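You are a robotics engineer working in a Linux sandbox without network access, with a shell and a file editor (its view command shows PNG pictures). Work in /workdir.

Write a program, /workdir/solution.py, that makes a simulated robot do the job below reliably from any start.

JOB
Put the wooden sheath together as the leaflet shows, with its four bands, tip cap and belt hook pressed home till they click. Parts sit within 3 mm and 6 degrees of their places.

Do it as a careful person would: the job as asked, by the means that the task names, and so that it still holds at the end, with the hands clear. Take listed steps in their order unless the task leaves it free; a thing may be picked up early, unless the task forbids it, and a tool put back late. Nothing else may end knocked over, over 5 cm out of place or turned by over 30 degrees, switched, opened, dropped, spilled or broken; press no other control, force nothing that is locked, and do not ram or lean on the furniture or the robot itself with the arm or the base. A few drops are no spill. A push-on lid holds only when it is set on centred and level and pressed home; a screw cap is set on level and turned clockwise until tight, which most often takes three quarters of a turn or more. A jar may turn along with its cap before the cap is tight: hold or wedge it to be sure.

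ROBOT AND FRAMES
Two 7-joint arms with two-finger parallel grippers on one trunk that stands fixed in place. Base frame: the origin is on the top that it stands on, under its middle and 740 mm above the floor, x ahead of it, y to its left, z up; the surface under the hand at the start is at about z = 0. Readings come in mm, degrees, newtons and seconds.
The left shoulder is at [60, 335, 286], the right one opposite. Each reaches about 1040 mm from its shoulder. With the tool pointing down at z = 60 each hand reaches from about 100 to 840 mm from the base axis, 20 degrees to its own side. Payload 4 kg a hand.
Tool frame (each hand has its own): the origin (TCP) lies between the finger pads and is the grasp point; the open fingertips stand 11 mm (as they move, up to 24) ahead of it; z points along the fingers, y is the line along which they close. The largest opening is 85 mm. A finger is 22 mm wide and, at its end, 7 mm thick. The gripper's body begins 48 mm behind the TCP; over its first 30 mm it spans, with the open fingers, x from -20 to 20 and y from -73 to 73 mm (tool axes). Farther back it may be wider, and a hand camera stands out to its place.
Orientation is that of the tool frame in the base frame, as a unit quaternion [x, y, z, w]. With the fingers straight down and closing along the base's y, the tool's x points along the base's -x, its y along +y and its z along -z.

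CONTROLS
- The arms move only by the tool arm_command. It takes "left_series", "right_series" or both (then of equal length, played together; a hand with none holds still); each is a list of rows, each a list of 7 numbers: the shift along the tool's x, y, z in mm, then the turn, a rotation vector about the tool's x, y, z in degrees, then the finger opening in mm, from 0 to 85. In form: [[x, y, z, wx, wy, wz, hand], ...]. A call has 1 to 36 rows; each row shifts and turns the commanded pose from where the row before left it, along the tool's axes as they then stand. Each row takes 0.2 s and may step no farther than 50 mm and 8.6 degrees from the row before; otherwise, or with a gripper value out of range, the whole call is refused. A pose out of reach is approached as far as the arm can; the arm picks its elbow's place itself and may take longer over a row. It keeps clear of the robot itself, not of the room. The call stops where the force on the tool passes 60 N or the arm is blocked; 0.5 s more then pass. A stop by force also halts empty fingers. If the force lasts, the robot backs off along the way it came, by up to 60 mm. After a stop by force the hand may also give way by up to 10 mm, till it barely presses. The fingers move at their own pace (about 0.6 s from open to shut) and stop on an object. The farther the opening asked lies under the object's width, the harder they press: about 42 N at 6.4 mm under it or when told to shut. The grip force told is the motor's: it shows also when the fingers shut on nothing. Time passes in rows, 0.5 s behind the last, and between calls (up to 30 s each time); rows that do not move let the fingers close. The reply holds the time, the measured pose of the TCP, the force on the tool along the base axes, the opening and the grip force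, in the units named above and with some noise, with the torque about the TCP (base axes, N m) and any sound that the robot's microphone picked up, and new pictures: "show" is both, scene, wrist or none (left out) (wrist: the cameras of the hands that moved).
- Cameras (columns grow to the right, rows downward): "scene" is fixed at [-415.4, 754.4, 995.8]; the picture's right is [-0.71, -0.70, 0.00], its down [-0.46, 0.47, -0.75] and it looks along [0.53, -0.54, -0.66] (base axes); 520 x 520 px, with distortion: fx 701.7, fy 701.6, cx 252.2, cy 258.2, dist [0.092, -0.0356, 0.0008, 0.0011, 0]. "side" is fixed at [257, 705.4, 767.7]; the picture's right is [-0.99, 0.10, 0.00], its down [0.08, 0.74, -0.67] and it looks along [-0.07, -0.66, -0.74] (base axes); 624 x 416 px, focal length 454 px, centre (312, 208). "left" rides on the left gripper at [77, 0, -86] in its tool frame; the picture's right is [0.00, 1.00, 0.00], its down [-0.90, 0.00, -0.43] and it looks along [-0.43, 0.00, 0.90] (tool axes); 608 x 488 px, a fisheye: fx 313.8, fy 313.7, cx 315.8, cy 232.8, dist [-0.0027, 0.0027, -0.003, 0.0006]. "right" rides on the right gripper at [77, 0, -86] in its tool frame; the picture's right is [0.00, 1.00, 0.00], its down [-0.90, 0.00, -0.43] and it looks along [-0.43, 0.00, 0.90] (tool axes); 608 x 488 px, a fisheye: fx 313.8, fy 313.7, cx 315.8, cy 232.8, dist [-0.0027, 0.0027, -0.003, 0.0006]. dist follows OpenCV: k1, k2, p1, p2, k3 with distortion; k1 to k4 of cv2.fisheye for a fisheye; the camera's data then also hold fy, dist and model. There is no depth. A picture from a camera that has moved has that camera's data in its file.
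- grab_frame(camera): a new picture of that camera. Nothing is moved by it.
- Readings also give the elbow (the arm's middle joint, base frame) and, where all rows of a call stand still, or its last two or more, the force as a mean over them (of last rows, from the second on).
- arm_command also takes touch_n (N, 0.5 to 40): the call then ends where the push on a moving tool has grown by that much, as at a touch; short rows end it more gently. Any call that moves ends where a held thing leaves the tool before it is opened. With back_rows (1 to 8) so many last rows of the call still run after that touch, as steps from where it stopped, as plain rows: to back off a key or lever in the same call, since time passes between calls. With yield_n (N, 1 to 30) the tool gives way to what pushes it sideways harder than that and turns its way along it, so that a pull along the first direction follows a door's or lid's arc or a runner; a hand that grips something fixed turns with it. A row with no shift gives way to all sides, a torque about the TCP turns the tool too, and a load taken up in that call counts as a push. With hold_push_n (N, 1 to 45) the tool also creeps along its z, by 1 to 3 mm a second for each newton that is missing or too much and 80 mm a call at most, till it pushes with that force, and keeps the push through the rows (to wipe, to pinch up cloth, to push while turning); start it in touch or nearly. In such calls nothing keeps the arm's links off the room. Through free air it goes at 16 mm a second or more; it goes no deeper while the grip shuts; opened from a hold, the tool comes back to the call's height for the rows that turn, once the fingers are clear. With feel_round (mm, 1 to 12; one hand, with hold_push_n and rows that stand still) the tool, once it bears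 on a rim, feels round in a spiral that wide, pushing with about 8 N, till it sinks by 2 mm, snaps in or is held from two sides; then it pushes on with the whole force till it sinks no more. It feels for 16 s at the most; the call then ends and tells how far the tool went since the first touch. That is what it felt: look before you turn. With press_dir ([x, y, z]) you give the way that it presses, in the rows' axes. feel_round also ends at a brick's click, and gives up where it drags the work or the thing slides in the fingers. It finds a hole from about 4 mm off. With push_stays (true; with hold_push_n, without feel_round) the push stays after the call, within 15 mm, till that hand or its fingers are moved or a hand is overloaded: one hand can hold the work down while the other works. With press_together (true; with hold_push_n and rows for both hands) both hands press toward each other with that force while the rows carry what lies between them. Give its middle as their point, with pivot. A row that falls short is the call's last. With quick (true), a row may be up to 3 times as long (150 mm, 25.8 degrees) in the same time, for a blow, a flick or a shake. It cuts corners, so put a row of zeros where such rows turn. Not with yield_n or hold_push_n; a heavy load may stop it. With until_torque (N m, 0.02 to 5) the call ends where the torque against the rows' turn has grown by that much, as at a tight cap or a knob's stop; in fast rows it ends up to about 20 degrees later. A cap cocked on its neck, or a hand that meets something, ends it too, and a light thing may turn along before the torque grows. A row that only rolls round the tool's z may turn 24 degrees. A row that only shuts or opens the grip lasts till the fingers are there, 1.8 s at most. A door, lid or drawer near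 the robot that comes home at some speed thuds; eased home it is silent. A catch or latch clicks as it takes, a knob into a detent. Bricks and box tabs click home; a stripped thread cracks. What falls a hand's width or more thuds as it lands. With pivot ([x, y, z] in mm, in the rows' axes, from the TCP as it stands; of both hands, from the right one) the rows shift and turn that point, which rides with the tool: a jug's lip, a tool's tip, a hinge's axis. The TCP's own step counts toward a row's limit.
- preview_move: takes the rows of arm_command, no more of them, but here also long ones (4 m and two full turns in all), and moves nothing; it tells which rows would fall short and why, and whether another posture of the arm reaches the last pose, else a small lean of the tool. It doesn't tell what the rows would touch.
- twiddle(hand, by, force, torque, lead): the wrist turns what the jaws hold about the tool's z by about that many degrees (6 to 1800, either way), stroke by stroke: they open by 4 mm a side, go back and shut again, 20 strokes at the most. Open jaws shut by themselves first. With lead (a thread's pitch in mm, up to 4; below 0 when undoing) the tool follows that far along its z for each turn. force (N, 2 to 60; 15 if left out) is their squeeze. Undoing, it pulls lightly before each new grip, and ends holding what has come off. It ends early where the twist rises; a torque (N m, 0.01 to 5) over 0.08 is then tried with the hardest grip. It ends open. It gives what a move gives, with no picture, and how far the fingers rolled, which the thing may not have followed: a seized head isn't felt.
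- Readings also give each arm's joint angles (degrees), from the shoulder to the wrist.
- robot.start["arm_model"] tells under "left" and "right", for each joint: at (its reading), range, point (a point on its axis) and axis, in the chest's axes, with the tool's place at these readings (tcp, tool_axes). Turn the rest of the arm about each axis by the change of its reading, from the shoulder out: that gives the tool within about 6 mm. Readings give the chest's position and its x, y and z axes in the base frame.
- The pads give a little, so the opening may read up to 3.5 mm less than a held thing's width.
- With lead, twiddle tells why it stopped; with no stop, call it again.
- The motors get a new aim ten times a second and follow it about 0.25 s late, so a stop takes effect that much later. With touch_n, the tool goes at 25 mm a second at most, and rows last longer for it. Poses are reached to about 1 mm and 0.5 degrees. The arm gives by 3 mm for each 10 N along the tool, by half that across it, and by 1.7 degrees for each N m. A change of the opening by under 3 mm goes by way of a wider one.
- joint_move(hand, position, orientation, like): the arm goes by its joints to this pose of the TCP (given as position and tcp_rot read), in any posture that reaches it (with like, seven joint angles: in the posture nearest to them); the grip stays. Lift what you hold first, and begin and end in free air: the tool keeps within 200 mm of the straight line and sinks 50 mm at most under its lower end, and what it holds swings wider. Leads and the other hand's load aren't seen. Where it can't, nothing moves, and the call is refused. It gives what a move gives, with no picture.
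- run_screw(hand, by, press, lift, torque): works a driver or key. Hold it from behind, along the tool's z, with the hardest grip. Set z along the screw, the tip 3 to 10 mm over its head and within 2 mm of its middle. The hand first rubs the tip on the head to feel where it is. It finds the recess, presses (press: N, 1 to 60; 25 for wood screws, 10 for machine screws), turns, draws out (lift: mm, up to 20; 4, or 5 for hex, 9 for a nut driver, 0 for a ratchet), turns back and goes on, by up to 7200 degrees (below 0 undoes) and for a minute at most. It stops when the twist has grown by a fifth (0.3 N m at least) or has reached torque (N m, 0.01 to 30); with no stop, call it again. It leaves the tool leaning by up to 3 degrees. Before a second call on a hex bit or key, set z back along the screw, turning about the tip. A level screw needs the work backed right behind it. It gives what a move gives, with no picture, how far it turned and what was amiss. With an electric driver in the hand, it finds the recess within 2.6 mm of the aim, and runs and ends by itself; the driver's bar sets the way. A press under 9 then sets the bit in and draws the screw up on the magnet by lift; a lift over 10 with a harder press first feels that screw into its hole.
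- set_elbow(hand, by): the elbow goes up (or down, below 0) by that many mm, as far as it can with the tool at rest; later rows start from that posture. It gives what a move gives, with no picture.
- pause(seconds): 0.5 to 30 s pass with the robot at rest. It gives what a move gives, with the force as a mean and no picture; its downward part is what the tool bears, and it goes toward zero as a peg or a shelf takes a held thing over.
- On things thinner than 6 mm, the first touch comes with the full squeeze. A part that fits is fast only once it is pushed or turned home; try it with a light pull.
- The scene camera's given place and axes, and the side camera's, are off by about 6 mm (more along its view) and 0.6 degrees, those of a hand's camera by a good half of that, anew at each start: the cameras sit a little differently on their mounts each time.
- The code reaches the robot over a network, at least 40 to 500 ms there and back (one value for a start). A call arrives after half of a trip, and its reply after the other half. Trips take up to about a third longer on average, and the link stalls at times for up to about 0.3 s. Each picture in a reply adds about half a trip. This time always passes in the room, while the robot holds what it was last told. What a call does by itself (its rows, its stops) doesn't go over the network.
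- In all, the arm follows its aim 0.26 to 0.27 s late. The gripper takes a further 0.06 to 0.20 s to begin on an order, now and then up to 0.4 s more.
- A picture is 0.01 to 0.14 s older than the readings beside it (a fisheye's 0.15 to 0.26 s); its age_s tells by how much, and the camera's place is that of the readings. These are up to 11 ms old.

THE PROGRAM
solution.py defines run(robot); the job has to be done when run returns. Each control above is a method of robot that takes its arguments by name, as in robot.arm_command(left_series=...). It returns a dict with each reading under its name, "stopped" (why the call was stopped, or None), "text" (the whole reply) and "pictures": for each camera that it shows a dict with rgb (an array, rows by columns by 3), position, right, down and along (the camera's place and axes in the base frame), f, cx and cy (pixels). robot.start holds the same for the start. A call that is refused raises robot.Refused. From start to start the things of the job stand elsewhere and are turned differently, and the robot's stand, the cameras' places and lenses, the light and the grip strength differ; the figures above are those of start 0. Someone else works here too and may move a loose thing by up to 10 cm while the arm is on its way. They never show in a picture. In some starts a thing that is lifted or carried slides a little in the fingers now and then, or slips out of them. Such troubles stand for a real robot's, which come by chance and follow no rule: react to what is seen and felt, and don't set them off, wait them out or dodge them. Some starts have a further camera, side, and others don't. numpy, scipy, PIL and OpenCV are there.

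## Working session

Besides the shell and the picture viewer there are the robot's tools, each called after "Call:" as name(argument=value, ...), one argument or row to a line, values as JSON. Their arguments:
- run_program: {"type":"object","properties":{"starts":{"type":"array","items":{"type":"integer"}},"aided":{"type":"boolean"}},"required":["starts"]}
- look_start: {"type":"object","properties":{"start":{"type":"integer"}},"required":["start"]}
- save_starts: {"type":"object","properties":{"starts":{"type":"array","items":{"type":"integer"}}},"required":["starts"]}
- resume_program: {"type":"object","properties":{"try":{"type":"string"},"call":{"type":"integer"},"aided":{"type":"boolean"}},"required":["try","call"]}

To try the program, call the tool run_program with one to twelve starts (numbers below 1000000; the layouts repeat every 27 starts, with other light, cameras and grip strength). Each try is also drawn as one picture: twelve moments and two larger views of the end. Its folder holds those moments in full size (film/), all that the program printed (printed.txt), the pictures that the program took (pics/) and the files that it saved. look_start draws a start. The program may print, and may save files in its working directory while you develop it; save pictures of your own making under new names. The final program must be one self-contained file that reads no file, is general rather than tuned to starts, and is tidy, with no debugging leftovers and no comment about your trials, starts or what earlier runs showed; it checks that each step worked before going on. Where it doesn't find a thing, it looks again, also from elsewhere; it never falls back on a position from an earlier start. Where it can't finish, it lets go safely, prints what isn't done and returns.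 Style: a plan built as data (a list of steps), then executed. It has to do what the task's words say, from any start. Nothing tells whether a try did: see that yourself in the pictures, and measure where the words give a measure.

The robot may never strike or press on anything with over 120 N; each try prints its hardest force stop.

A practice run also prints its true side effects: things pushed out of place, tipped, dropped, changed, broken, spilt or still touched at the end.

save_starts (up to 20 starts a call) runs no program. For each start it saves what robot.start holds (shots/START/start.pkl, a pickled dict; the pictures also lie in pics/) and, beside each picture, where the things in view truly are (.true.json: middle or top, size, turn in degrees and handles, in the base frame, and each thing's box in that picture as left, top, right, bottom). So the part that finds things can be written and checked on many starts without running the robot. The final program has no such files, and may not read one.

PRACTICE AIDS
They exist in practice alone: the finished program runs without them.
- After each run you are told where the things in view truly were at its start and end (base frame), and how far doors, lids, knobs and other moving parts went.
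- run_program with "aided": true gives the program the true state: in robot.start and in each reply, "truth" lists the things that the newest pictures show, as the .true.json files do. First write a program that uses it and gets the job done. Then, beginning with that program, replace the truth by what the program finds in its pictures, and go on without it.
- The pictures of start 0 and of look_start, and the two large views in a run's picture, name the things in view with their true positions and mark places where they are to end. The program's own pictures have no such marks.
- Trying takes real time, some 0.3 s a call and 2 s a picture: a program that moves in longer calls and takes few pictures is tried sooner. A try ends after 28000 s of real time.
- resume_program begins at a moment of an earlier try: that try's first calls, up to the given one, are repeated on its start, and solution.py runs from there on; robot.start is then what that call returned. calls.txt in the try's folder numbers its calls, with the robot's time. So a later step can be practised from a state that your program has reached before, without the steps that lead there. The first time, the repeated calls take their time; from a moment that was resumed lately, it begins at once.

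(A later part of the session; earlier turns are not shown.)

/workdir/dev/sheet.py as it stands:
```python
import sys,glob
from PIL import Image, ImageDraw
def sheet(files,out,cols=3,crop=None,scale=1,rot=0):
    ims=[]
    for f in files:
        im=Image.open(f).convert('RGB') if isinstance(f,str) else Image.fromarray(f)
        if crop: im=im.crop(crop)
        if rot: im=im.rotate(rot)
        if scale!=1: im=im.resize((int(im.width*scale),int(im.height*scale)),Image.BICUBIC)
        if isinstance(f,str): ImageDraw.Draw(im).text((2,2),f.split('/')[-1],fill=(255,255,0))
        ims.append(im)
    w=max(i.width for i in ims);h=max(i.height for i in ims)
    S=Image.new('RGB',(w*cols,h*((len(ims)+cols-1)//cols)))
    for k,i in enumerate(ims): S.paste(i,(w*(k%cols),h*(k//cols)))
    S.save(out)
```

```bash
cd /workdir; cat src/20_shapes.py; cat src/40_finding.py
```

```text
# ---------------------------------------------------------------- the shapes of the things

class Shape:
    """A body made of convex pieces, with points along their edges.

    Pits are the rims of its holes and rests the ways it can lie, the steadiest first. Twins are the turns that leave it
    fitting the same, looks those that leave it looking the same. If it has a face, that is what shows clear edges.
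    """

    def __init__(self, name, colour, pieces, gap=2.0, pits=(), rests=(np.eye(4),), twins=(np.eye(4),), looks=None, face=None):
        self.name, self.colour, self.pieces, self.pits, self.twins, self.looks = name, colour, pieces, pits, twins, looks or twins
        self.points, self.face = np.vstack(pieces), face or self
        self.middle = (self.points.min(0) + self.points.max(0)) / 2
        self.rests = [shift(z=-placed(rest, self.points - self.middle)[:, 2].min()) @ rest @ shift(*-self.middle) for rest in rests]
        self.planes, self.rims, edges, walked = [], [], [], 0.0
        for hull in map(ConvexHull, pieces):
            rows = []
            for face, k in itertools.product(range(len(hull.simplices)), range(3)):
                normals = hull.equations[[face, hull.neighbors[face, k]], :3]
                if face < hull.neighbors[face, k] and normals[0] @ normals[1] < 0.9999:
                    a, b = hull.points[np.delete(hull.simplices[face], k)]
                    rows += [(a + at * unit(b - a), unit(b - a), *normals) for at in np.arange(-walked % gap, norm(b - a), gap)]
                    walked += norm(b - a)
            self.planes.append(np.unique(hull.equations.round(6), axis=0))
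            self.rims.append(np.vstack([hull.points] + [row[0] for row in rows[::3]]))
            edges += rows
        self.edges, self.skin = np.array(edges), thinned(np.vstack(self.rims), 4 * gap)

    def crossed(self, eye, ends, far=np.inf):
        """Which lines of sight pass through the body before they have gone far times the way to their ends."""
        hit = np.zeros(len(ends), bool)
        for planes in self.planes:
            rate = (ends - eye) @ planes[:, :3].T + 1e-12
            cut = -(planes[:, :3] @ eye + planes[:, 3]) / rate
            hit |= np.where(rate < 0, cut, 0).max(1) < np.where(rate > 0, cut, far).min(1, initial=far)
        return hit

    def outline(self, eye):
        """Points of the outline seen from a place, and at each the way from the body's colour to the other one."""
        points, ways, one, two = self.edges.transpose(1, 0, 2)
        out = unit(np.cross(ways, points - eye))
        out *= np.sign(dot(out, one + two))[:, None]
        keep = dot(one, points - eye) * dot(two, points - eye) < 0
        keep[keep] = ~self.crossed(eye, points[keep] + 0.3 * out[keep])
        points, out = [points[keep]], [out[keep]]
        for rim in self.pits:
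            across = unit(np.cross(np.roll(rim, -1, 0) - np.roll(rim, 1, 0), rim - eye))
            points.append(rim)
            out.append(across * np.sign(dot(across, rim.mean(0) - rim))[:, None])
        return np.vstack(points), np.vstack(out)


class Thing:
    """A shape that lies somewhere or rides on a carrier, which is a hand or another thing."""

    def __init__(self, shape, pose=None):
        self.shape, self.carrier = shape, None
        self.seat = pose            # its pose in the carrier's frame
        self.lost = pose is None
        self.clicked = False        # whether it has been heard to click home on its carrier
        self.home = False           # whether it is known to be home still
        self.pulled = False         # whether that has been tried with a pull
        self.turnings = 0           # how often it was turned round because it did not fit
        self.remedies = 0           # how many were tried because the fingers could not get at it
        self.misses = 0             # how often in a row the fingers failed to get hold of it

    @property
    def pose(self):
        return self.carrier.pose @ self.seat if self.carrier else self.seat

    @pose.setter
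    def pose(self, pose):
        self.seat, self.lost = inverse(self.carrier.pose) @ pose if self.carrier else pose, False

    @property
    def middle(self):
        return placed(self.pose, self.shape.middle)

    def ride(self, carrier):
        pose, self.carrier = self.pose, carrier
        self.pose = pose

    def lose(self):
        """From now on only its last known place is kept, as a hint for the search."""
        self.ride(None)
        self.lost, self.clicked, self.home = True, False, False

    def moves_with(self, other):
        return other in (self, self.carrier) or (isinstance(self.carrier, Thing) and self.carrier.moves_with(other))

    def solids(self):
        return [placed(self.pose, piece) for piece in self.shape.pieces]


def round_pit(x, y, z, radius):
    return np.c_[circle(radius, 16), np.zeros(16)] + (x, y, z)


def square_pit(x, y, z, half_x, half_y):
    steps = np.linspace(-0.75, 0.75, 6)
    rim = [(t, -1) for t in steps] + [(1, t) for t in steps] + [(-t, 1) for t in steps] + [(-1, -t) for t in steps]
    return np.c_[np.multiply(rim, (half_x, half_y)), np.zeros(len(rim))] + (x, y, z)


def rounded(half_width, half_height, radius):
    """The four corner arcs of a rectangle."""
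    angles = np.radians(np.add.outer([0, 90, 180, 270], [0, 30, 60, 90]))
    centres = np.array([(1, 1), (-1, 1), (-1, -1), (1, -1)]) * (half_width - radius, half_height - radius)
    return centres[:, None] + radius * np.stack([np.cos(angles), np.sin(angles)], -1)


def along_x(outline, *xs):
    return np.array([(x, y, z) for y, z in np.reshape(outline, (-1, 2)) for x in xs], float)


def band_pieces(width, height, radius=4.6, wall=0.7, length=14.7):
    outer, inner = rounded(width / 2, height / 2, radius), rounded(width / 2 - wall, height / 2 - wall, radius - wall)
    bends = [np.vstack([outer[k], inner[k, [0, -1]]]) for k in range(4)]
    walls = [np.array([outer[k - 1, -1], inner[k - 1, -1], outer[k, 0], inner[k, 0]]) for k in range(4)]
    return [along_x(outline, -length / 2, length / 2) for outline in bends + walls]


# The sheath's frame: origin in the middle of the mouth's lower edge, x toward the tip, z up.
# Its sections, each by two ends: x, half width, the front's height, and how far along x the rounding goes.
SECTIONS = np.array([[(0, 29.2, 17.6, 0.8), (70, 28.5, 18.4, 0)], [(70, 27.1, 17.3, 0), (135, 26.2, 16.6, 0)],
                     [(135, 24.8, 15.4, 0), (200, 23.7, 14.6, 0)], [(200, 22.2, 13.6, 0), (260, 21, 12.9, 0)],
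                     [(260, 19.6, 11.9, 0), (315, 17.4, 11.1, 0)], [(315, 16.3, 10.1, 0), (335, 13.3, 8.4, -0.55)]])
# The spur's two pieces, by corners: x, y and the way that the rounding goes.
SPUR = [[(0, 20, 0.8, 0), (-7, 41.2, 0.65, -0.2), (-4, 43.7, 0.25, -0.6), (12, 34.2, 0, -1), (12, 20, 0, 0)],
        [(12, 20, 0, 0), (12, 34.2, 0, -1), (29, 28.7, 0, -1), (29, 20, 0, 0)]]
BACK_HEIGHT, SEEN_HEIGHT = 11.0, 10.0       # of the back's inner face: where it is touched, and where it is seen
HOLES = [(35, 20.5), (35, -20.5), (232, 14.8), (232, -14.8)]
SLOT_X, SLOT_Z = 35.2, 18.0


def wood_pieces(bottom, top, radius=0.0):
    """The sheath's outline as convex pieces with rounded upper edges; top(h) is the height where the front's is h."""
    outlines = [[(x, side * w, dx, -side, h) for x, w, h, dx in ends for side in (1, -1)] for ends in SECTIONS]
    pieces = []
    for outline in outlines + [[(*corner, 17.6) for corner in piece] for piece in SPUR]:
        pieces.append(np.array([point for x, y, dx, dy, h in outline for point in [(x, y, bottom)] + [
            (x + a * radius * dx, y + a * radius * dy, top(h) - b * radius) for a, b in ((0, 1), (0.29, 0.29), (1, 0))]]))
    return pieces


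def half_width(x):
    return np.interp(x, *SECTIONS.reshape(-1, 4).T[:2])


BACK = Shape("back", "wood", wood_pieces(0, lambda h: BACK_HEIGHT), face=Shape(
    "inner face", "wood", wood_pieces(SEEN_HEIGHT - 0.1, lambda h: SEEN_HEIGHT), pits=[round_pit(*hole, SEEN_HEIGHT, 3.4) for hole in HOLES]))
FRONT = Shape("front", "wood", wood_pieces(0, lambda h: h, 5), pits=[square_pit(SLOT_X, 0, SLOT_Z, 11.2, 5.5)])
SHEATH = Shape("sheath", "wood", wood_pieces(0, lambda h: h + BACK_HEIGHT, 5), pits=[square_pit(SLOT_X, 0, SLOT_Z + BACK_HEIGHT, 11.2, 5.5)])

HALF_TURNS = [np.eye(4), turn(x=180), turn(y=180), turn(z=180)]
PEG = Shape("peg", "dark", [np.vstack([prism(circle(2.85), -6.6, 6.6), prism(circle(1.7), -7.8, 7.8)])], 0.8,
            rests=[np.eye(4), turn(y=90)], twins=[flip @ turn(z=yaw) for flip in HALF_TURNS[:2] for yaw in range(0, 360, 15)])
PEG_TOP = Shape("peg's upper half", "dark", [np.maximum(PEG.points, (-9, -9, -2))], 0.5)
BANDS = [Shape(f"band {k + 1}", "brass", band_pieces(*size), 1.5, rests=[np.eye(4), turn(y=90), turn(x=90)], looks=HALF_TURNS)
         for k, size in enumerate([(56.3, 31), (51.7, 29.2), (46.6, 27.6), (41.4, 25.4)])]
CAP_SECTIONS = [(0, 16.6, 11.9), (2.5, 17.4, 11.8), (20, 17.3, 11.2), (27, 15.1, 10.4), (32, 10.3, 8.7), (34.3, 4.7, 4.4)]
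CAP = Shape("tip cap", "brass", [np.vstack([along_x(rounded(w, h, min(4.4, 0.8 * h)), x) for x, w, h in CAP_SECTIONS])], 1.2,
            rests=[np.eye(4), turn(y=-90), turn(x=90), turn(y=90), turn(y=55), turn(y=90) @ turn(z=26)], looks=HALF_TURNS[:2])
# The hook from the side, with half its width: tenon, body and overhang. Its origin is where the tenon meets the body.
HOOK_PARTS = [([(-10.9, 0), (-10.9, -7.6), (-10, -8.6), (10, -8.6), (10.9, -7.6), (10.9, 0)], 4.5),
              ([(-16.5, 0), (16.1, 0), (13.5, 8.7), (9.6, 17.4), (-11.5, 16.2), (-16.8, 11.3)], 8.8),
              ([(13.5, 8.7), (29.7, 9.2), (33, 10.8), (30.1, 13.7), (9.6, 17.4)], 8.8)]
HOOK = Shape("belt hook", "dark", [prism(side, -half, half)[:, [0, 2, 1]] for side, half in HOOK_PARTS], 1.2,
             rests=[np.eye(4), turn(x=90), turn(x=-90), turn(x=180)])

PLATE = Shape("plate", "wood", [corners((-73, -44, 0), (73, 44, 16))] + [prism(circle(7, 6) + (12, y), 16, 22) for y in (-35, 35)], 4,
              pits=[round_pit(x, y, 16, 3.7) for x in (-53, -13) for y in (-20, 20)] + [square_pit(42, 0, 16, 5.5, 11.7)])
LEAFLET = Shape("leaflet", "paper", [along_x([(-96, 0), (-94, 0), (45, 265)], -210, 210)], 8)
LEAFLET_SOLIDS = [corners((-220, -104 + 7.05 * i, 0), (220, 106, 13.25 * (i + 1))) for i in range(20)]
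# ---------------------------------------------------------------- finding shapes in pictures

TABLE_MIDDLE = (450, 0)
FLAT = (30, 30, 0.01, 0.001, 0.001, 15)     # how far a thing that lies on something may be from a guess


def find_edges(view, colour, points, out, reach):
    """Near each point, the pixel where the colour ends; with the way across the edge and the edge's strength."""
    pixels = view.pixels(points)
    along = unit(view.pixels(points + 0.1 * np.cross(out, unit(points - view.eye))) - pixels)
    across = along[:, ::-1] * (1, -1)
    across *= np.sign(dot(across, view.pixels(points + 0.1 * out) - pixels))[:, None]
    steps = np.arange(-reach - 1, reach + 1.1, 0.5)
    lines = pixels[:, None] + across[:, None] * steps[:, None]
    profiles = sum(values_at(view.shade(colour), lines + k * along[:, None]) for k in (-1, 0, 1)) / 3
    drops, steps = profiles[:, :-4] - profiles[:, 4:], steps[2:-2]
    peak = np.clip((drops * np.exp(-0.5 * (steps / reach) ** 2)).argmax(1), 1, len(steps) - 2)
    before, top, after = (drops[np.arange(len(peak)), peak + k] for k in (-1, 0, 1))
    at = steps[peak] + np.clip(0.25 * (before - after) / np.minimum(before - 2 * top + after, -1e-6), -0.5, 0.5)
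    return pixels + across * at[:, None], across, np.maximum(top, 0)


def visible_outline(view, shape, pose, others=()):
    """The part of a shape's outline that a view shows free of the others, in the shape's frame."""
    points, out = shape.face.outline(placed(inverse(pose), view.eye))
    seen = view.shows(placed(pose, points))
    for other in others:
        into = inverse(other.pose)
        far = np.inf if other.shape.colour == shape.colour else 1.0
        seen &= ~other.shape.crossed(placed(into, view.eye), placed(into @ pose, points + 0.5 * out), far)
    return points[seen], out[seen]


def fit(shape, pose, views, freedom=FLAT, reaches=(8, 5, 3, 2), others=(), axes=np.eye(4)):
    """Lay a shape's outline on the edges in some views. Gives the pose and the share of the outline that is on an edge.

    The freedom tells how far the pose may change along and about the given axes.
    """
    frame = shift(*placed(pose, shape.middle))
    frame[:3, :3] = axes[:3, :3]
    local, six, stiffness = inverse(frame) @ pose, np.zeros(6), 1 / np.square(freedom)
    stiffness[5] += 1e6 * (shape is PEG and abs(pose[2, 2]) > 0.99)       # a standing peg has no heading
    for reach in reaches:
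        pose, found = frame @ from_six(six) @ local, []
        for view in views:
            points, out = visible_outline(view, shape, pose, others)
            if len(points):
                found.append((view, points, *find_edges(view, shape.colour, placed(pose, points), out @ pose[:3, :3].T, reach)))
        if not found:
            return pose, 0.0

        def misfit(trial):
            moved = frame @ from_six(trial) @ local
            return np.concatenate([dot(view.pixels(placed(moved, points)) - edge, across) for view, points, edge, across, _ in found])

        strength = ramp(np.concatenate([entry[-1] for entry in found]), 0.03, 0.25)
        for _ in range(3):
            errors = misfit(six)
            slopes = np.array([(misfit(six + step) - errors) * 1e3 for step in np.eye(6) * 1e-3])
            weighted = slopes * strength / (1 + (errors / (0.2 * reach)) ** 2)
            six = six - np.linalg.solve(weighted @ slopes.T + np.diag(stiffness), weighted @ errors + stiffness * six)
    return frame @ from_six(six) @ local, float(np.mean(strength * ramp(np.abs(misfit(six)), 1.5, 0.5)))


def search(views, colour, inside, outside, yaws, cell, others=(), count=1, unseen=0.5):
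    """Poses on the table at which the inside points have a colour that the outside points lack.

    Gives so many for each yaw, with their scores, the best first. What no view shows has the share unseen of the colour.
    """
    points = np.vstack([inside, outside])
    signs = np.r_[np.full(len(inside), 1 / len(inside)), np.full(len(outside), -1 / len(outside))]
    maps, found, covers = {}, [], [grown(view.cover(others), 2) for view in views]
    for z in np.unique(points[:, 2]):
        grid, votes, weights = table_grid(TABLE_MIDDLE, 660, cell, z), 0, 0.1
        for view, cover in zip(views, covers):
            pixels = view.pixels(grid)
            weight = cv2.resize(view.shows(grid[1::3, 1::3]) * view.trust(grid[1::3, 1::3]), grid.shape[:2]) * (1 - values_at(cover, pixels))
            votes, weights = votes + weight * (values_at(view.share(colour), pixels) - unseen), weights + weight
        maps[z] = (votes / weights).astype(np.float32)
    radius = int(norm(points[:, :2]).max() / cell) + 1
    for yaw in yaws:
        cells, score = (placed(turn(z=yaw), points)[:, :2] / cell).round().astype(int) + radius, 0
        for z, votes in maps.items():
            kernel = np.zeros((2 * radius + 1,) * 2, np.float32)
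            np.add.at(kernel, tuple(cells[points[:, 2] == z].T), signs[points[:, 2] == z])
            score = score + cv2.filter2D(votes, -1, kernel, borderType=cv2.BORDER_CONSTANT)
        for _ in range(count):
            _, best, _, spot = cv2.minMaxLoc(score)
            found.append((best, shift(*grid[spot[::-1]][:2]) @ turn(z=yaw)))
            cv2.circle(score, spot, radius, -1, -1)
    return sorted(found, key=lambda entry: -entry[0])


def find_spots(views, colour, z, radius, others):
    """Places where a patch of a colour, of about this radius and at this height, may be; the clearest first."""
    inside = prism(np.vstack([circle(0.75 * radius, 12), circle(0.35 * radius, 6)]), z, z)
    found = search(views, colour, inside, prism(circle(2 * radius + 4, 16), z, z), [0], min(radius / 2, 4), others, 30, 0.0)
    least = 0.05 if colour == "brass" else 0.12     # a band that lies flat shows only as a thin ring
    return [placed(pose, (0, 0, z)) for score, pose in found if score > least and pose[0, 3] > -45 and abs(pose[1, 3]) < 615]


def find_leaflet(views):
    """The pose of the leaflet, which faces the middle of the table; None if it is not made out."""
    def face(xs, rises):
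        return np.array([(x, 141 * rise - 96, max(265 * rise, 0)) for x in xs for rise in rises])

    across, rises = np.linspace(-200, 200, 21), (0.03, 0.2, 0.4, 0.6, 0.8, 0.97)
    outside = np.vstack([face((-250, -228, 228, 250), rises), face(across[::2], (-0.1, 1.08))])
    found = search(views, "paper", face(across, rises), outside, np.arange(-180, 180, 6), 10)
    facing = [pose for _, pose in found if placed(inverse(pose), (300, 0, 0))[1] < 0]
    fits = [fit(LEAFLET, pose, views, reaches=(20, 12, 8, 5)) for pose in facing[:4]]
    pose, support = max(fits, key=lambda entry: entry[1], default=(None, 0))
    return pose if support > 0.15 else None


def find_half(views, others, z):
    """The pose of the likeliest half of the sheath, about z high, apart from the others; or None."""
    xs = np.arange(5.0, 335, 10)
    widths = np.interp(xs, (0, 335), (29.5, 15))
    inside = np.array([(x, side * w, z) for x, w in zip(xs, widths - 5) for side in (-1, 0, 1)])
    outside = np.array([(x, side * w, z) for x, w in zip(xs[2:], widths[2:] + 7) for side in (-1, 1)]
                       + [(x, y, z) for x in (-16, -9, 343, 350) for y in (-12, -4, 4, 12)])
    score, pose = search(views, "wood", inside, outside, np.arange(-180, 180, 4), 4, others)[0]
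    return pose if score > 0.4 else None


def pits_seen(view, shape, pose):
    """How dark a view is where a shape has its holes."""
    middles = placed(pose, [rim.mean(0) for rim in shape.face.pits])
    return float(view.sample(view.share("pit"), middles[None]).mean())


def find_plate(views, others):
    """The pose of the plate, which has the table's colour and is known by its holes; None if it is not made out."""
    holes = np.array([rim.mean(0) for rim in PLATE.pits] + [(42, -7, 16), (42, 7, 16)]).round(1)
    around = (holes[:5, None] + np.c_[circle(15, 6), np.zeros(6)]).reshape(-1, 3)
    score, pose = search(views, "pit", holes, around, np.arange(-180, 180, 3), 2.5, others)[0]
    return fit(PLATE, pose, views, reaches=(4, 3, 2), others=others)[0] if score > 0.25 else None


def stencil(view, shape, pose):
    """Weights that are positive on a shape's image and negative on a seam round it, and their corner in the picture."""
    body = view.cover([Thing(shape, pose)])
    wider = grown(body, 4)
    x, y, width, height = cv2.boundingRect(wider)
    body, seam = (mask[y:y + height, x:x + width].astype(np.float32) for mask in (body, wider - body))
    return body / max(body.sum(), 1) - seam / max(seam.sum(), 1), x, y


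def likeness(view, shape, pose, reach=0, hidden=0):
    """How well a shape at a pose matches the colours in a view; within reach pixels, the pose is moved to the best match."""
    weights, x, y = stencil(view, shape, pose)
    if not weights.size:
        return 0.0, pose
    share = np.pad(view.share(shape.colour) * (1 - hidden), reach)[y:y + weights.shape[0] + 2 * reach, x:x + weights.shape[1] + 2 * reach]
    _, score, _, spot = cv2.minMaxLoc(cv2.matchTemplate(share, weights, cv2.TM_CCORR))
    middle = placed(pose, shape.middle)
    return score, shift(*view.on_plane(view.pixels(middle) + spot - reach, middle[2]) - middle) @ pose


def recognise(views, shape, near, floor, others):
    """How a shape best lies near a point, going by the first view and checked in the rest: a score and the pose."""
    view, guesses = views[0], []
    hidden = view.cover([other for other in others if other.shape.colour == shape.colour])
    for rest in shape.rests:
        is_ring = shape in BANDS and abs(rest[2, 0]) > 0.9
        reach = int((28 if is_ring else 15) * view.focal[0] / norm(near - view.eye))
        spot = view.on_plane(view.pixels(near), floor + placed(rest, shape.middle)[2])
        poses = [shift(*spot[:2], floor) @ turn(z=yaw) @ rest for yaw in range(0, 360 if len(shape.looks) < 4 else 180, 15)]
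        guesses += sorted((likeness(view, shape, pose, reach, hidden) for pose in poses), key=lambda entry: -entry[0])[:2]
    best, results = max(score for score, _ in guesses), []
    for score, pose in guesses:
        if score > best - 0.2:
            pose, support = fit(shape, pose, [view], reaches=(5, 3, 2), others=others)
            seeing = [v for v in views if v.shows(placed(pose, shape.middle[None]))[0]] or [view]
            match = np.average([likeness(v, shape, pose, 1)[0] for v in seeing], weights=[v.trust(near) ** 0.5 for v in seeing])
            results.append(((match + support) / 2, pose))
    return max(results, key=lambda entry: entry[0])
```

```bash
cd /workdir; cat src/55_holds.py; cat src/65_survey.py
```

```text
# ---------------------------------------------------------------- ways to hold each part

@dataclass(eq=False)
class Hold:
    """Where the tool is in a part's frame, how wide the part is there, and how much less good this is than the best."""
    pose: np.ndarray
    width: float
    cost: float = 0.0
    rough: bool = False         # good for moving the part, but not for fitting it


def low_corner(x, z, yaw, lean, width):
    """The tool pose whose fingertips have their lower corner at this x and z."""
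    return grip_pose((x, 0, z), yaw, lean, width, 11 * np.sign(lean))


def centred(x, z, yaw, lean, width):
    """The tool pose whose fingertips have their middle at this x, and their lower corner at this z."""
    return grip_pose((x, 0, z + 11 * abs(np.sin(np.radians(lean)))), yaw, lean, width)


def upright_holds(places, bottom, width, leans=(0, -15, 15, -30, 30)):
    """Holds across y from above, for some places along x; width tells how wide the part is at each."""
    return [Hold(centred(x + np.cos(np.radians(yaw)) * lean / 10, bottom, yaw, lean, width(x)), width(x), abs(lean) / 30 + abs(x - places[0]) / 60)
            for x in places for yaw in (0, 180) for lean in leans]


def tumbling_holds(frame, half_x, half_z, width):
    """Holds across a box's y, slanted so that it can be taken lying on one side and put down on the next."""
    holds = []
    for quarter, yaw in itertools.product(range(4), (0, 180)):
        long, high = (half_z, half_x) if quarter % 2 else (half_x, half_z)
        inward = (long - 1.5 - 22 * np.cos(np.radians(32))) * np.cos(np.radians(yaw))
        holds.append(Hold(frame @ turn(y=90 * quarter) @ low_corner(inward, 1.5 - high, yaw, 32, width), width, 1.5))
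    return holds


def endwise_holds(frame, length, x, z):
    """Holds by a part's two ends, for where there is no room beside it."""
    return [Hold(frame @ turn(z=quarter) @ centred(x, z, yaw, lean, length), length, 3.0, True)
            for quarter in (90, -90) for yaw, lean in ((180, 30), (180, 45), (0, -30), (0, -45))]


def brass_holds(shape, length, width, height):
    """The first hold is the one for threading: the hand leans toward the sheath's tip, with its camera underneath."""
    middle = shape.middle[0]
    frame = shift(middle)
    holds = ([Hold(frame @ centred(min(5, 15 - middle), 2.2 - height / 2, 180, WORK_LEAN, width), width)]
             + upright_holds([middle, 6][:1 + (shape is CAP)], 3 - height / 2, lambda x: width, ALL_LEANS)
             + tumbling_holds(frame, length / 2, height / 2, width)[:4]
             + tumbling_holds(frame @ turn(x=90), length / 2, width / 2, height)[:4]
             + endwise_holds(frame, length, *((-2, 1.8 - height / 2) if shape is CAP else (width / 2 - 8, height / 2 - 16))))
    every_way = [replace(hold, pose=look @ hold.pose) for look in shape.looks for hold in holds]
    return [every_way[i] for i in sorted(np.unique([hold.pose.round(2) + 0.0 for hold in every_way], axis=0, return_index=True)[1])]


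def peg_holds():
    """For a standing peg, also hard by a wall; for one that lies and is to be stood up; and for one that lies and is only to be moved."""
    lying = turn(y=-90)
    by_the_edge = [grip_pose((0, 0, 1.5), 0, 0, 6, across) for across in (8.5, -8.5)]
    return ([Hold(grip_pose((0, 0, 1.5), 0, 0, 6, 6.5), 6)]
            + [Hold(low_corner(-np.sign(lean) * inward, z, 0, lean, 6), 6, abs(lean) / 25 + 0.5 * (lean < 0) + (size > 30) + z - 0.6)
               for size, inward, z in ((15, 4.0, 0.6), (30, 2.5, 0.6), (45, 0.0, 0.6), (45, 0.0, 3.0)) for lean in (size, -size)]
            + [Hold(pose, 6, 1.0) for pose in by_the_edge]
            + [Hold(shift(z=0.6) @ turn(x=roll) @ shift(z=-1.5) @ pose, 6.5, 6.0, True) for pose in by_the_edge for roll in (30, -30)]
            + [Hold(lying @ low_corner(4.6, -2.4, 0, -60, 6), 6, 1.0), Hold(lying @ centred(5, -2.3, 0, 0, 6), 6, 0.5)]
            + [Hold(lying @ low_corner(-lean / 20, -2.4, 0, lean, 6), 6, 2.0) for lean in (-30, 30)])


def wood_width(x):
    return 2 * half_width(x)


WORK_LEAN = 25.0
ALL_LEANS = 0, -15, 15, -30, 30, -45, 45, -60
HOLDS = {
    PEG: peg_holds(),
    BACK: upright_holds([150, 118], 1.5, wood_width),
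    FRONT: (upright_holds([150, 118, 180], 3.0, wood_width)
            + [replace(hold, cost=hold.cost + 3, rough=True) for hold in upright_holds([150, 118], 6.5, wood_width, (0, -20, 20))]),
    SHEATH: upright_holds([115, 166], 1.5, wood_width),
    CAP: brass_holds(CAP, 35, 36, 25),
    HOOK: (upright_holds([0], 2.0, lambda x: 18, ALL_LEANS) + tumbling_holds(shift(*HOOK.middle) @ turn(z=90), 8.8, 13, 49.6)
           + endwise_holds(shift(*HOOK.middle), 49.6, -2, -10)
           + [Hold(centred(x, 6.0, yaw, -60, 18), 18, 4.0, True) for x, yaw in ((13, 0), (-8, 180))]),
    **{band: brass_holds(band, 15, *size) for band, size in zip(BANDS, [(58, 32), (53, 30), (48, 28), (43, 26.5)])},
}
# ---------------------------------------------------------------- looking the table over

SURE = 0.53         # the least score at which a thing counts as recognised


def find_room(bench):
    """Find the leaflet, and with it the wall, before any wide move; if need be the hands rise and look round."""
    hands = {hand.name: hand for hand in bench.hands}
    views = [View(picture, hands.get(name)) for name, picture in bench.rig.robot.start["pictures"].items()]
    rolls = {hand: min(-50, 50, key=lambda roll: abs(posture(hand.side, hand.tool @ turn(z=roll))[2])) for hand in bench.hands}
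    for _ in range(5):
        pose = find_leaflet(views)
        if pose is not None:
            return bench.note_leaflet(pose)
        for hand in bench.hands:
            hand.rise(max(330 - hand.tool[2, 3], 0))
            hand.move(hand.tool @ turn(z=rolls[hand]), still=1)
            views.append(hand.picture())
    raise Trouble("the leaflet is not in sight")


def sweep(bench, spots, distance=380.0, lean=-15.0):
    views = [bench.look(np.array([x, y, 0.0]), distance, lean) for x, y in spots]
    return [view for view in views if view]


def table_spots(bench):
    """Points to look at so that the whole table is seen, in a zigzag along the wall."""
    normal = bench.wall[0]
    if abs(normal[0]) > 0.5:
        return np.array([(x, y) for k, y in enumerate((400, 130, -130, -400)) for x in (380, 130)[::(-1) ** k]])
    return np.array([(x, normal[1] * y) for k, x in enumerate((130, 380, 630, 880)) for y in (60, -190)[::(-1) ** k]])


def calibrate_camera(bench, hand):
    middle = bench.free_spot(hand)
    for spot in (middle, middle + (-70, 120 * hand.side, 0)):
        toward = np.degrees(np.arctan2(*(shoulder_of(hand.side) - spot)[1::-1]))
        stances = [(-110, -15, 230, (0, 70)), (-60, 15, 190, (-60, 0)), (0, -15, 190, (0, -90)),
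                   (0, -15, 190, (0, 90)), (60, 15, 230, (60, 0)), (110, -15, 190, (0, -70))]
        views = [bench.look(spot + placed(turn(z=toward), (*aside, 0)), distance, lean, (toward + yaw, False), [hand])
                 for yaw, lean, distance, aside in stances]
        if calibrate(hand, [view for view in views if view], spot) >= 35:
            return


def missing(things):
    return [thing for thing in things if thing.lost]


def lies_flat(half):
    return not half.lost and half.middle[2] < half.shape.middle[2] + 2.5


def find_perched(bench, guess, view):
    """The front's pose if it has fallen onto the back near a guess, to lie on it or lean against it; else None."""
    middle, yaw, rated = placed(guess, BACK.middle), heading(guess), []
    views = [view, *filter(None, (bench.look(middle, 240, 15, (yaw + side, False)) for side in (90, -90)))]
    for flip, aside, (z, roll) in itertools.product((0, 180), (0, -16, 16), ((11, 0), (20, 0), (10, 21), (10, -21), (5, 12), (5, -12))):
        frame = shift(*middle[:2], z) @ turn(z=yaw + flip)
        pose = frame @ shift(y=aside) @ turn(x=roll) @ shift(-FRONT.middle[0])
        pose, support = fit(FRONT, pose, views, (30, 30, 1, 1, 0.3, 15), (14, 10, 7, 5, 3, 2), axes=frame)
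        rated.append((support + 0.3 * np.mean([pits_seen(each, FRONT, pose) for each in views]), pose))
    score, pose = max(rated, key=lambda entry: entry[0])
    return pose if score > 0.55 and pits_seen(view, FRONT, pose) > 0.4 and not lies_flat(Thing(FRONT, pose)) else None


def find_halves(bench, views):
    halves, wrong = [thing for thing in (bench.body, bench.front) if thing in bench.things], []
    for _ in range(3):
        guess = find_half(views, [bench.leaflet, *bench.known(), *wrong], 13 if bench.body.shape is BACK else 22) if missing(halves) else None
        view = guess is not None and bench.look(placed(guess, BACK.middle), 240, yaw=(heading(guess) + 90, True))
        if not view:
            return
        rated = []
        for half in halves:
            riders = [Thing(thing.shape, guess @ thing.seat) for thing in bench.things if thing.carrier is half]
            pose, support = fit(half.shape, shift(z=rest_height(bench, half)) @ guess, [view], reaches=(12, 8, 5, 3, 2), others=riders)
            rated.append((support + 0.3 * pits_seen(view, half.shape, pose), support, half, pose))
        _, support, half, pose = max(rated, key=lambda entry: entry[0])
        may_have_fallen = bench.surveyed and support < 0.78 and bench.front in missing(halves)
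        if may_have_fallen and (perched := find_perched(bench, guess, view)) is not None:
            bench.front.pose = perched
        elif support > 0.6:
            half.pose = pose
        else:
            wrong.append(Thing(BACK, guess))


def rest_height(bench, thing):
    """How far the bands on a thing keep it off the table."""
    return 1.8 * any(band.carrier is thing for band in bench.brass)


def study(bench, views, spot, shapes, floor):
    """Each shape's score and pose from a close look at a spot, and from a slanting one where that leaves doubt."""
    view = bench.look(spot, 175) or bench.look(spot, 260)
    if not view:
        return None
    results = [recognise([view, *views], shape, spot, floor, bench.known()) for shape in shapes]
    (score, pose), shape = max(zip(results, shapes), key=lambda entry: entry[0][0])
    middle = placed(pose, shape.middle)
    if not has_footing(bench, middle[None], floor)[0]:
        return None
    plain = shape is PEG or (shape is not HOOK and score > SURE + 0.05 and abs(pose[2, 2]) > 0.95)
    if not plain and score > SURE - 0.2 and (side := bench.look(middle, 175, 30, (heading(pose) + 90, True))):
        results = [recognise([side, view], shape, middle, floor, bench.known()) for shape in shapes]
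    return results


def visit(bench, views, spots, shapes, floor, count):
    """Study spots till so many showed one of the shapes; for each of those, every shape's score and pose."""
    found, seen, spots = [], [], [spot for spot in spots if bench.wall[1] - spot @ bench.wall[0] > 20][:count + 6]
    while spots and len(found) < count:
        spot = spots.pop(np.argmin([norm(spot - bench.active.tool[:3, 3]) for spot in spots[:count - len(found)]]))
        if any(norm(placed(thing.pose, thing.shape.skin) - spot).min() < 12 - 7 * (thing.shape is PEG) for thing in seen):
            continue
        if results := study(bench, views, spot, shapes, floor):
            (score, pose), shape = max(zip(results, shapes), key=lambda entry: entry[0][0])
            thing = Thing(shape, pose)
            if score > SURE + 0.08 * bool(floor) and all(norm(thing.middle - other.middle) > 14 - 9 * (shape is PEG) for other in seen):
                found.append(results)
                seen.append(thing)
    return found


def has_footing(bench, points, floor):
    """Whether small things at these points would lie on something so high; what stands on the back has to be clear of its holes."""
    if floor != BACK_HEIGHT:
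        feet = points[:, None] * (1, 1, 0) + np.c_[circle(1.5, 4), np.full(4, floor)]
        return np.abs(bench.room().gap(feet, wide=False)) < 5
    x, y, z = placed(inverse(bench.body.pose), points).T
    on_back = (x > -10) & (x < 338) & (y > -half_width(x) - 3) & (y < np.maximum(half_width(x), 42 - 0.5 * x) + 3)
    return on_back & ((z < BACK_HEIGHT + 5) | (norm(np.c_[x, y][:, None] - HOLES).min(1) > 4.5))


def way_round(bench, thing, pose):
    """Of the poses that look the same, the one most like the thing's last; at first, the parts point the way the halves do."""
    models = [thing] if thing.seat is not None else [other for other in (bench.leaflet, bench.body, bench.front) if not other.lost]
    return max((pose @ look for look in thing.shape.looks), key=lambda trial: sum((trial * model.pose)[:3, :3].sum() for model in models))


def find_kind(bench, views, things, z, radius, floor=0.0):
    """Find those of some like-coloured things that are missing."""
    things = missing(things)
    if not things:
        return
    shapes, colour = list(dict.fromkeys(thing.shape for thing in things)), things[0].shape.colour
    masks = [thing for thing in bench.known() if thing.shape.colour == colour or (shapes == [PEG] and not (floor and thing is bench.body))]
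    masks += [Thing(PEG, bench.body.pose @ shift(*hole, 4)) for hole in HOLES if floor == BACK_HEIGHT]
    spots = find_spots(views, colour, floor + z, radius, [bench.leaflet, *masks])
    if floor and spots:
        spots = list(np.array(spots)[has_footing(bench, np.array(spots) * (1, 1, 0), floor)])
    found = visit(bench, views, spots, shapes, floor, len(things))
    if not found:
        return
    results = [[result[shapes.index(thing.shape)] for result in found] for thing in things]
    scores = [[score + 0.3 * (thing.seat is not None and norm(thing.middle - placed(pose, thing.shape.middle)) < 5) for score, pose in row]
              for thing, row in zip(things, results)]
    for i, j in zip(*linear_sum_assignment(scores, maximize=True)):
        if results[i][j][0] > SURE - 0.08:
            things[i].pose = way_round(bench, things[i], results[i][j][1])


def take_stock(bench, views, floors=(0.0,)):
    """Find whichever of the missing things these views show; the brass parts and the hook may lie at any of some heights."""
    find_halves(bench, views)
    if bench.plate.lost and (pose := find_plate(views, [bench.leaflet, *bench.known()])) is not None:
        bench.plate.pose = pose
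    for floor in floors:
        find_kind(bench, views, bench.brass, 14, 15, floor)
        find_kind(bench, views, [bench.hook], 15, 10, floor)
    pegs = [peg for peg in bench.pegs if peg in bench.things]
    if bench.body.shape is BACK and not bench.body.lost:
        find_kind(bench, views, pegs, 8, 3.5, BACK_HEIGHT)
    find_kind(bench, views, pegs, 7, 3.5)


def survey(bench):
    """Look at everything; a thing that is not made out this time is taken to be where it was, if nothing else is there."""
    views = sweep(bench, table_spots(bench))
    for hand in sorted(bench.hands, key=lambda hand: hand is not bench.active):
        calibrate_camera(bench, hand)
    pose, support = fit(LEAFLET, bench.leaflet.pose, views, reaches=(8, 5, 3))
    if support > 0.3:
        bench.note_leaflet(pose)
    take_stock(bench, views)
    for thing in missing(bench.doubted):
        thing.lost = any(norm(other.middle - thing.middle) < 12 for other in bench.known())
    bench.surveyed = True


def locate(bench, *things):
    """Make sure of knowing where things are: look where a missing one last was, then all over, at last slantwise and on top of things."""
    for thing in things:
        if thing.lost and thing.seat is not None:
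            take_stock(bench, sweep(bench, thing.middle[:2] + [(45, 45), (-45, -45)], 330, 0))
        if thing.lost:
            take_stock(bench, sweep(bench, table_spots(bench)))
        if thing.lost:
            take_stock(bench, sweep(bench, table_spots(bench) + (70, -90), lean=15), (0.0, 16.0, 29.0))
        if thing.lost:
            raise Trouble(f"the {thing.shape.name} is nowhere to be seen")


def look_at_body(bench, lean=-15.0, askew=0.0):
    """A picture of the whole back or sheath from its side."""
    body = bench.body
    locate(bench, body)
    view = bench.look(body.middle, 220, lean, (heading(body.pose) + 90 + askew, True))
    if not view:
        raise Trouble(f"no hand got a view of the {body.shape.name}")
    confirm(bench, body, view)
    return view


def confirm(bench, thing, view, lengthwise=True):
    """Refine where a thing lies from a close view, which has to be the clearer the more it differs; else the thing counts as lost."""
    others = [other for other in bench.known() if other is not thing]
    freedom = FLAT if lengthwise else (0.03, *FLAT[1:])
    pose, support = fit(thing.shape, thing.pose, [view], freedom, others=others, axes=turn(z=heading(thing.pose)))
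    moved = norm(placed(pose, thing.shape.middle) - thing.middle)
    if support < np.interp(moved, (2, 7), (0.25 if thing.shape is PEG else 0.35, 0.6)):
        thing.lose()
        raise Trouble(f"the {thing.shape.name} is not where it was")
    thing.pose = pose
```

```bash
cd /workdir; cat dev/rv.py; cat dev/fv.py; cat dev/f.sh; ls runs 2>/dev/null | tail -15; ls
```

```text
import sys,glob,pickle,json; sys.path.insert(0,'/workdir/dev')
from fv import *
from PIL import Image
def run_views(run,a=0,b=10**9):
    d='/workdir/runs/'+run; V,M=pickle.load(open(d+'/views.pkl','rb'))
    fs=sorted((f for f in glob.glob(d+'/pics/*.png') if not f.split('/')[-1].startswith('000')),key=lambda f:int(f.split('/')[-1].split('_')[0]))
    out={}
    for f,(n,name,tool,opening,mount) in zip(fs,V):
        assert name in f
        if a<=n<=b:
            p=json.load(open(f[:-4]+'.json')); p['rgb']=np.array(Image.open(f).convert('RGB')); h=H(); h.tool,h.width,h.mount,h.name=tool,opening,mount if n>120 else M[name],name
            out[n]=View(p,h)
    return out
if __name__=='__main__':
    V=run_views(sys.argv[1],int(sys.argv[2]),int(sys.argv[3])); ims=[]
    for n,v in V.items():
        if len(sys.argv)>4 and str(n) not in sys.argv[4:]: continue
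        im=v.rgb.copy(); cv2.putText(im,str(n),(4,20),0,.7,(0,255,255),2); ims.append(im)
    sheet(ims,'/workdir/pics/a.png',4,scale=.8)
import sys,pickle,glob; sys.path.insert(0,'/workdir/dev')
from lib import *
from ov import *
from sheet import sheet
np.set_printoptions(suppress=True,linewidth=170,precision=2)
SH={s.name:s for s in (BACK,FRONT,SHEATH,PEG,CAP,HOOK,PLATE,LEAFLET,*BANDS)}
class H: pass
def mk(d):
    v=View.__new__(View); v.rgb=cv2.imdecode(d['rgb'],1); v.images={}
    for k in('focal','centre','fisheye','bends','tool','opening'): setattr(v,k,d[k])
    v.hand=H(); v.hand.mount=inverse(d['tool'])@d['pose']; return v
def fits(run):
    F=pickle.load(open(glob.glob(f'/workdir/runs/{run}/fits.pkl')[0],'rb'))
    return F
def get(f): return SH[f['shape']],[mk(d) for d in f['views']],[Thing(SH[n],p) for n,p in f['others']]
if __name__=='__main__':
    F=fits(sys.argv[1]); ims=[]; half=int(sys.argv[2])
    for k in sys.argv[3:]:
        f=F[int(k)]; sh,V,O=get(f)
        for v in V:
            P=placed(f['after'],visible_outline(v,sh,f['after'],O)[0])
            ims.append(overlay(v,[P],1) if not half else overlay(v,[P],max(1,round(200/half)),(placed(f['after'],sh.middle),half)))
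    sheet(ims,'/workdir/pics/a.png',min(len(ims),3 if not half else 4))
f () 
{ 
    sed "s/\['head pan[^]]*\]'\]//; s/, 'head pan[^]]*\]'//" runs/${R:-036}_start$1/trace.txt | awk -v a=$2 -v b=$3 '{ if (match($0,/@[0-9]+/)) n=substr($0,RSTART+1,RLENGTH-1)+0; else if ($1 ~ /^[0-9]+$/) n=$1+0 } n>=a && n<=b' | cut -c1-165
}
show () 
{ 
    grep -B$3 -A$4 -m$5 "$2" runs/${R:-036}_start$1/trace.txt | sed "s/'head pan[^]]*\]'//" | grep -v "settle\|recognise" | cut -c1-160
}
038_start157
038_start158
038_start161
039_start162
039_start163
039_start164
039_start165
039_start166
039_start167
039_start168
039_start169
039_start170
039_start171
039_start172
039_start173
build.sh
dev
mont.py
pics
runs
shots
solution.py
src
start0
trace.txt
```

```bash
cd /workdir; export OMP_NUM_THREADS=1; source dev/f.sh; R=039; f 167 1255 1292 | grep -v settle | tail -50; python dev/rv.py 039_start167 1280 1290
```

```text
== put the belt hook in @1255 t=2026 cpu=48
  take @1255 belt hook right lean 0 w18 open 34 cost 0.3 at [135.8 116.0  34.6] yaw 150
    fit#91 confirm belt hook support 0.91 d [-0.1  0.2  0.0] [-0.0 -0.0  0.1] at [128.8 119.9  13.0] 149.70 
      1262 r [137.1 116.2  50.9] F [0.3 0.0 1.4] T [-1  1  1] w 34.6 touch 
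      1264 r [136.1 115.5  36.4] F [ 0.0  0.1 -0.2] T [ 3  1 -1] w 34.6 touch 
      1272 r [281.0 137.8  92.3] F [ 0.7 -0.4  0.2] T [0 5 3] w 0.0  ['row 12 (right hand): the held thing left the tool']
  TROUBLE the right arm was stopped on its way @1272
  free_hands @1272 
== put the belt hook in @1277 t=2058 cpu=48
  take_stock @1283 ['belt hook']
    recognise belt hook @1286 [190.0 124.0  15.0] 0.60 [190.1 124.0  13.0] yaw -173 up 1
    recognise belt hook @1289 [190.1 124.0  13.0] 0.38 [183.1 118.1  13.0] yaw 167 up -1
    recognise belt hook @1292 [346.0 316.0  15.0] 0.32 [337.7 303.2   8.8] yaw 80 up -0
```

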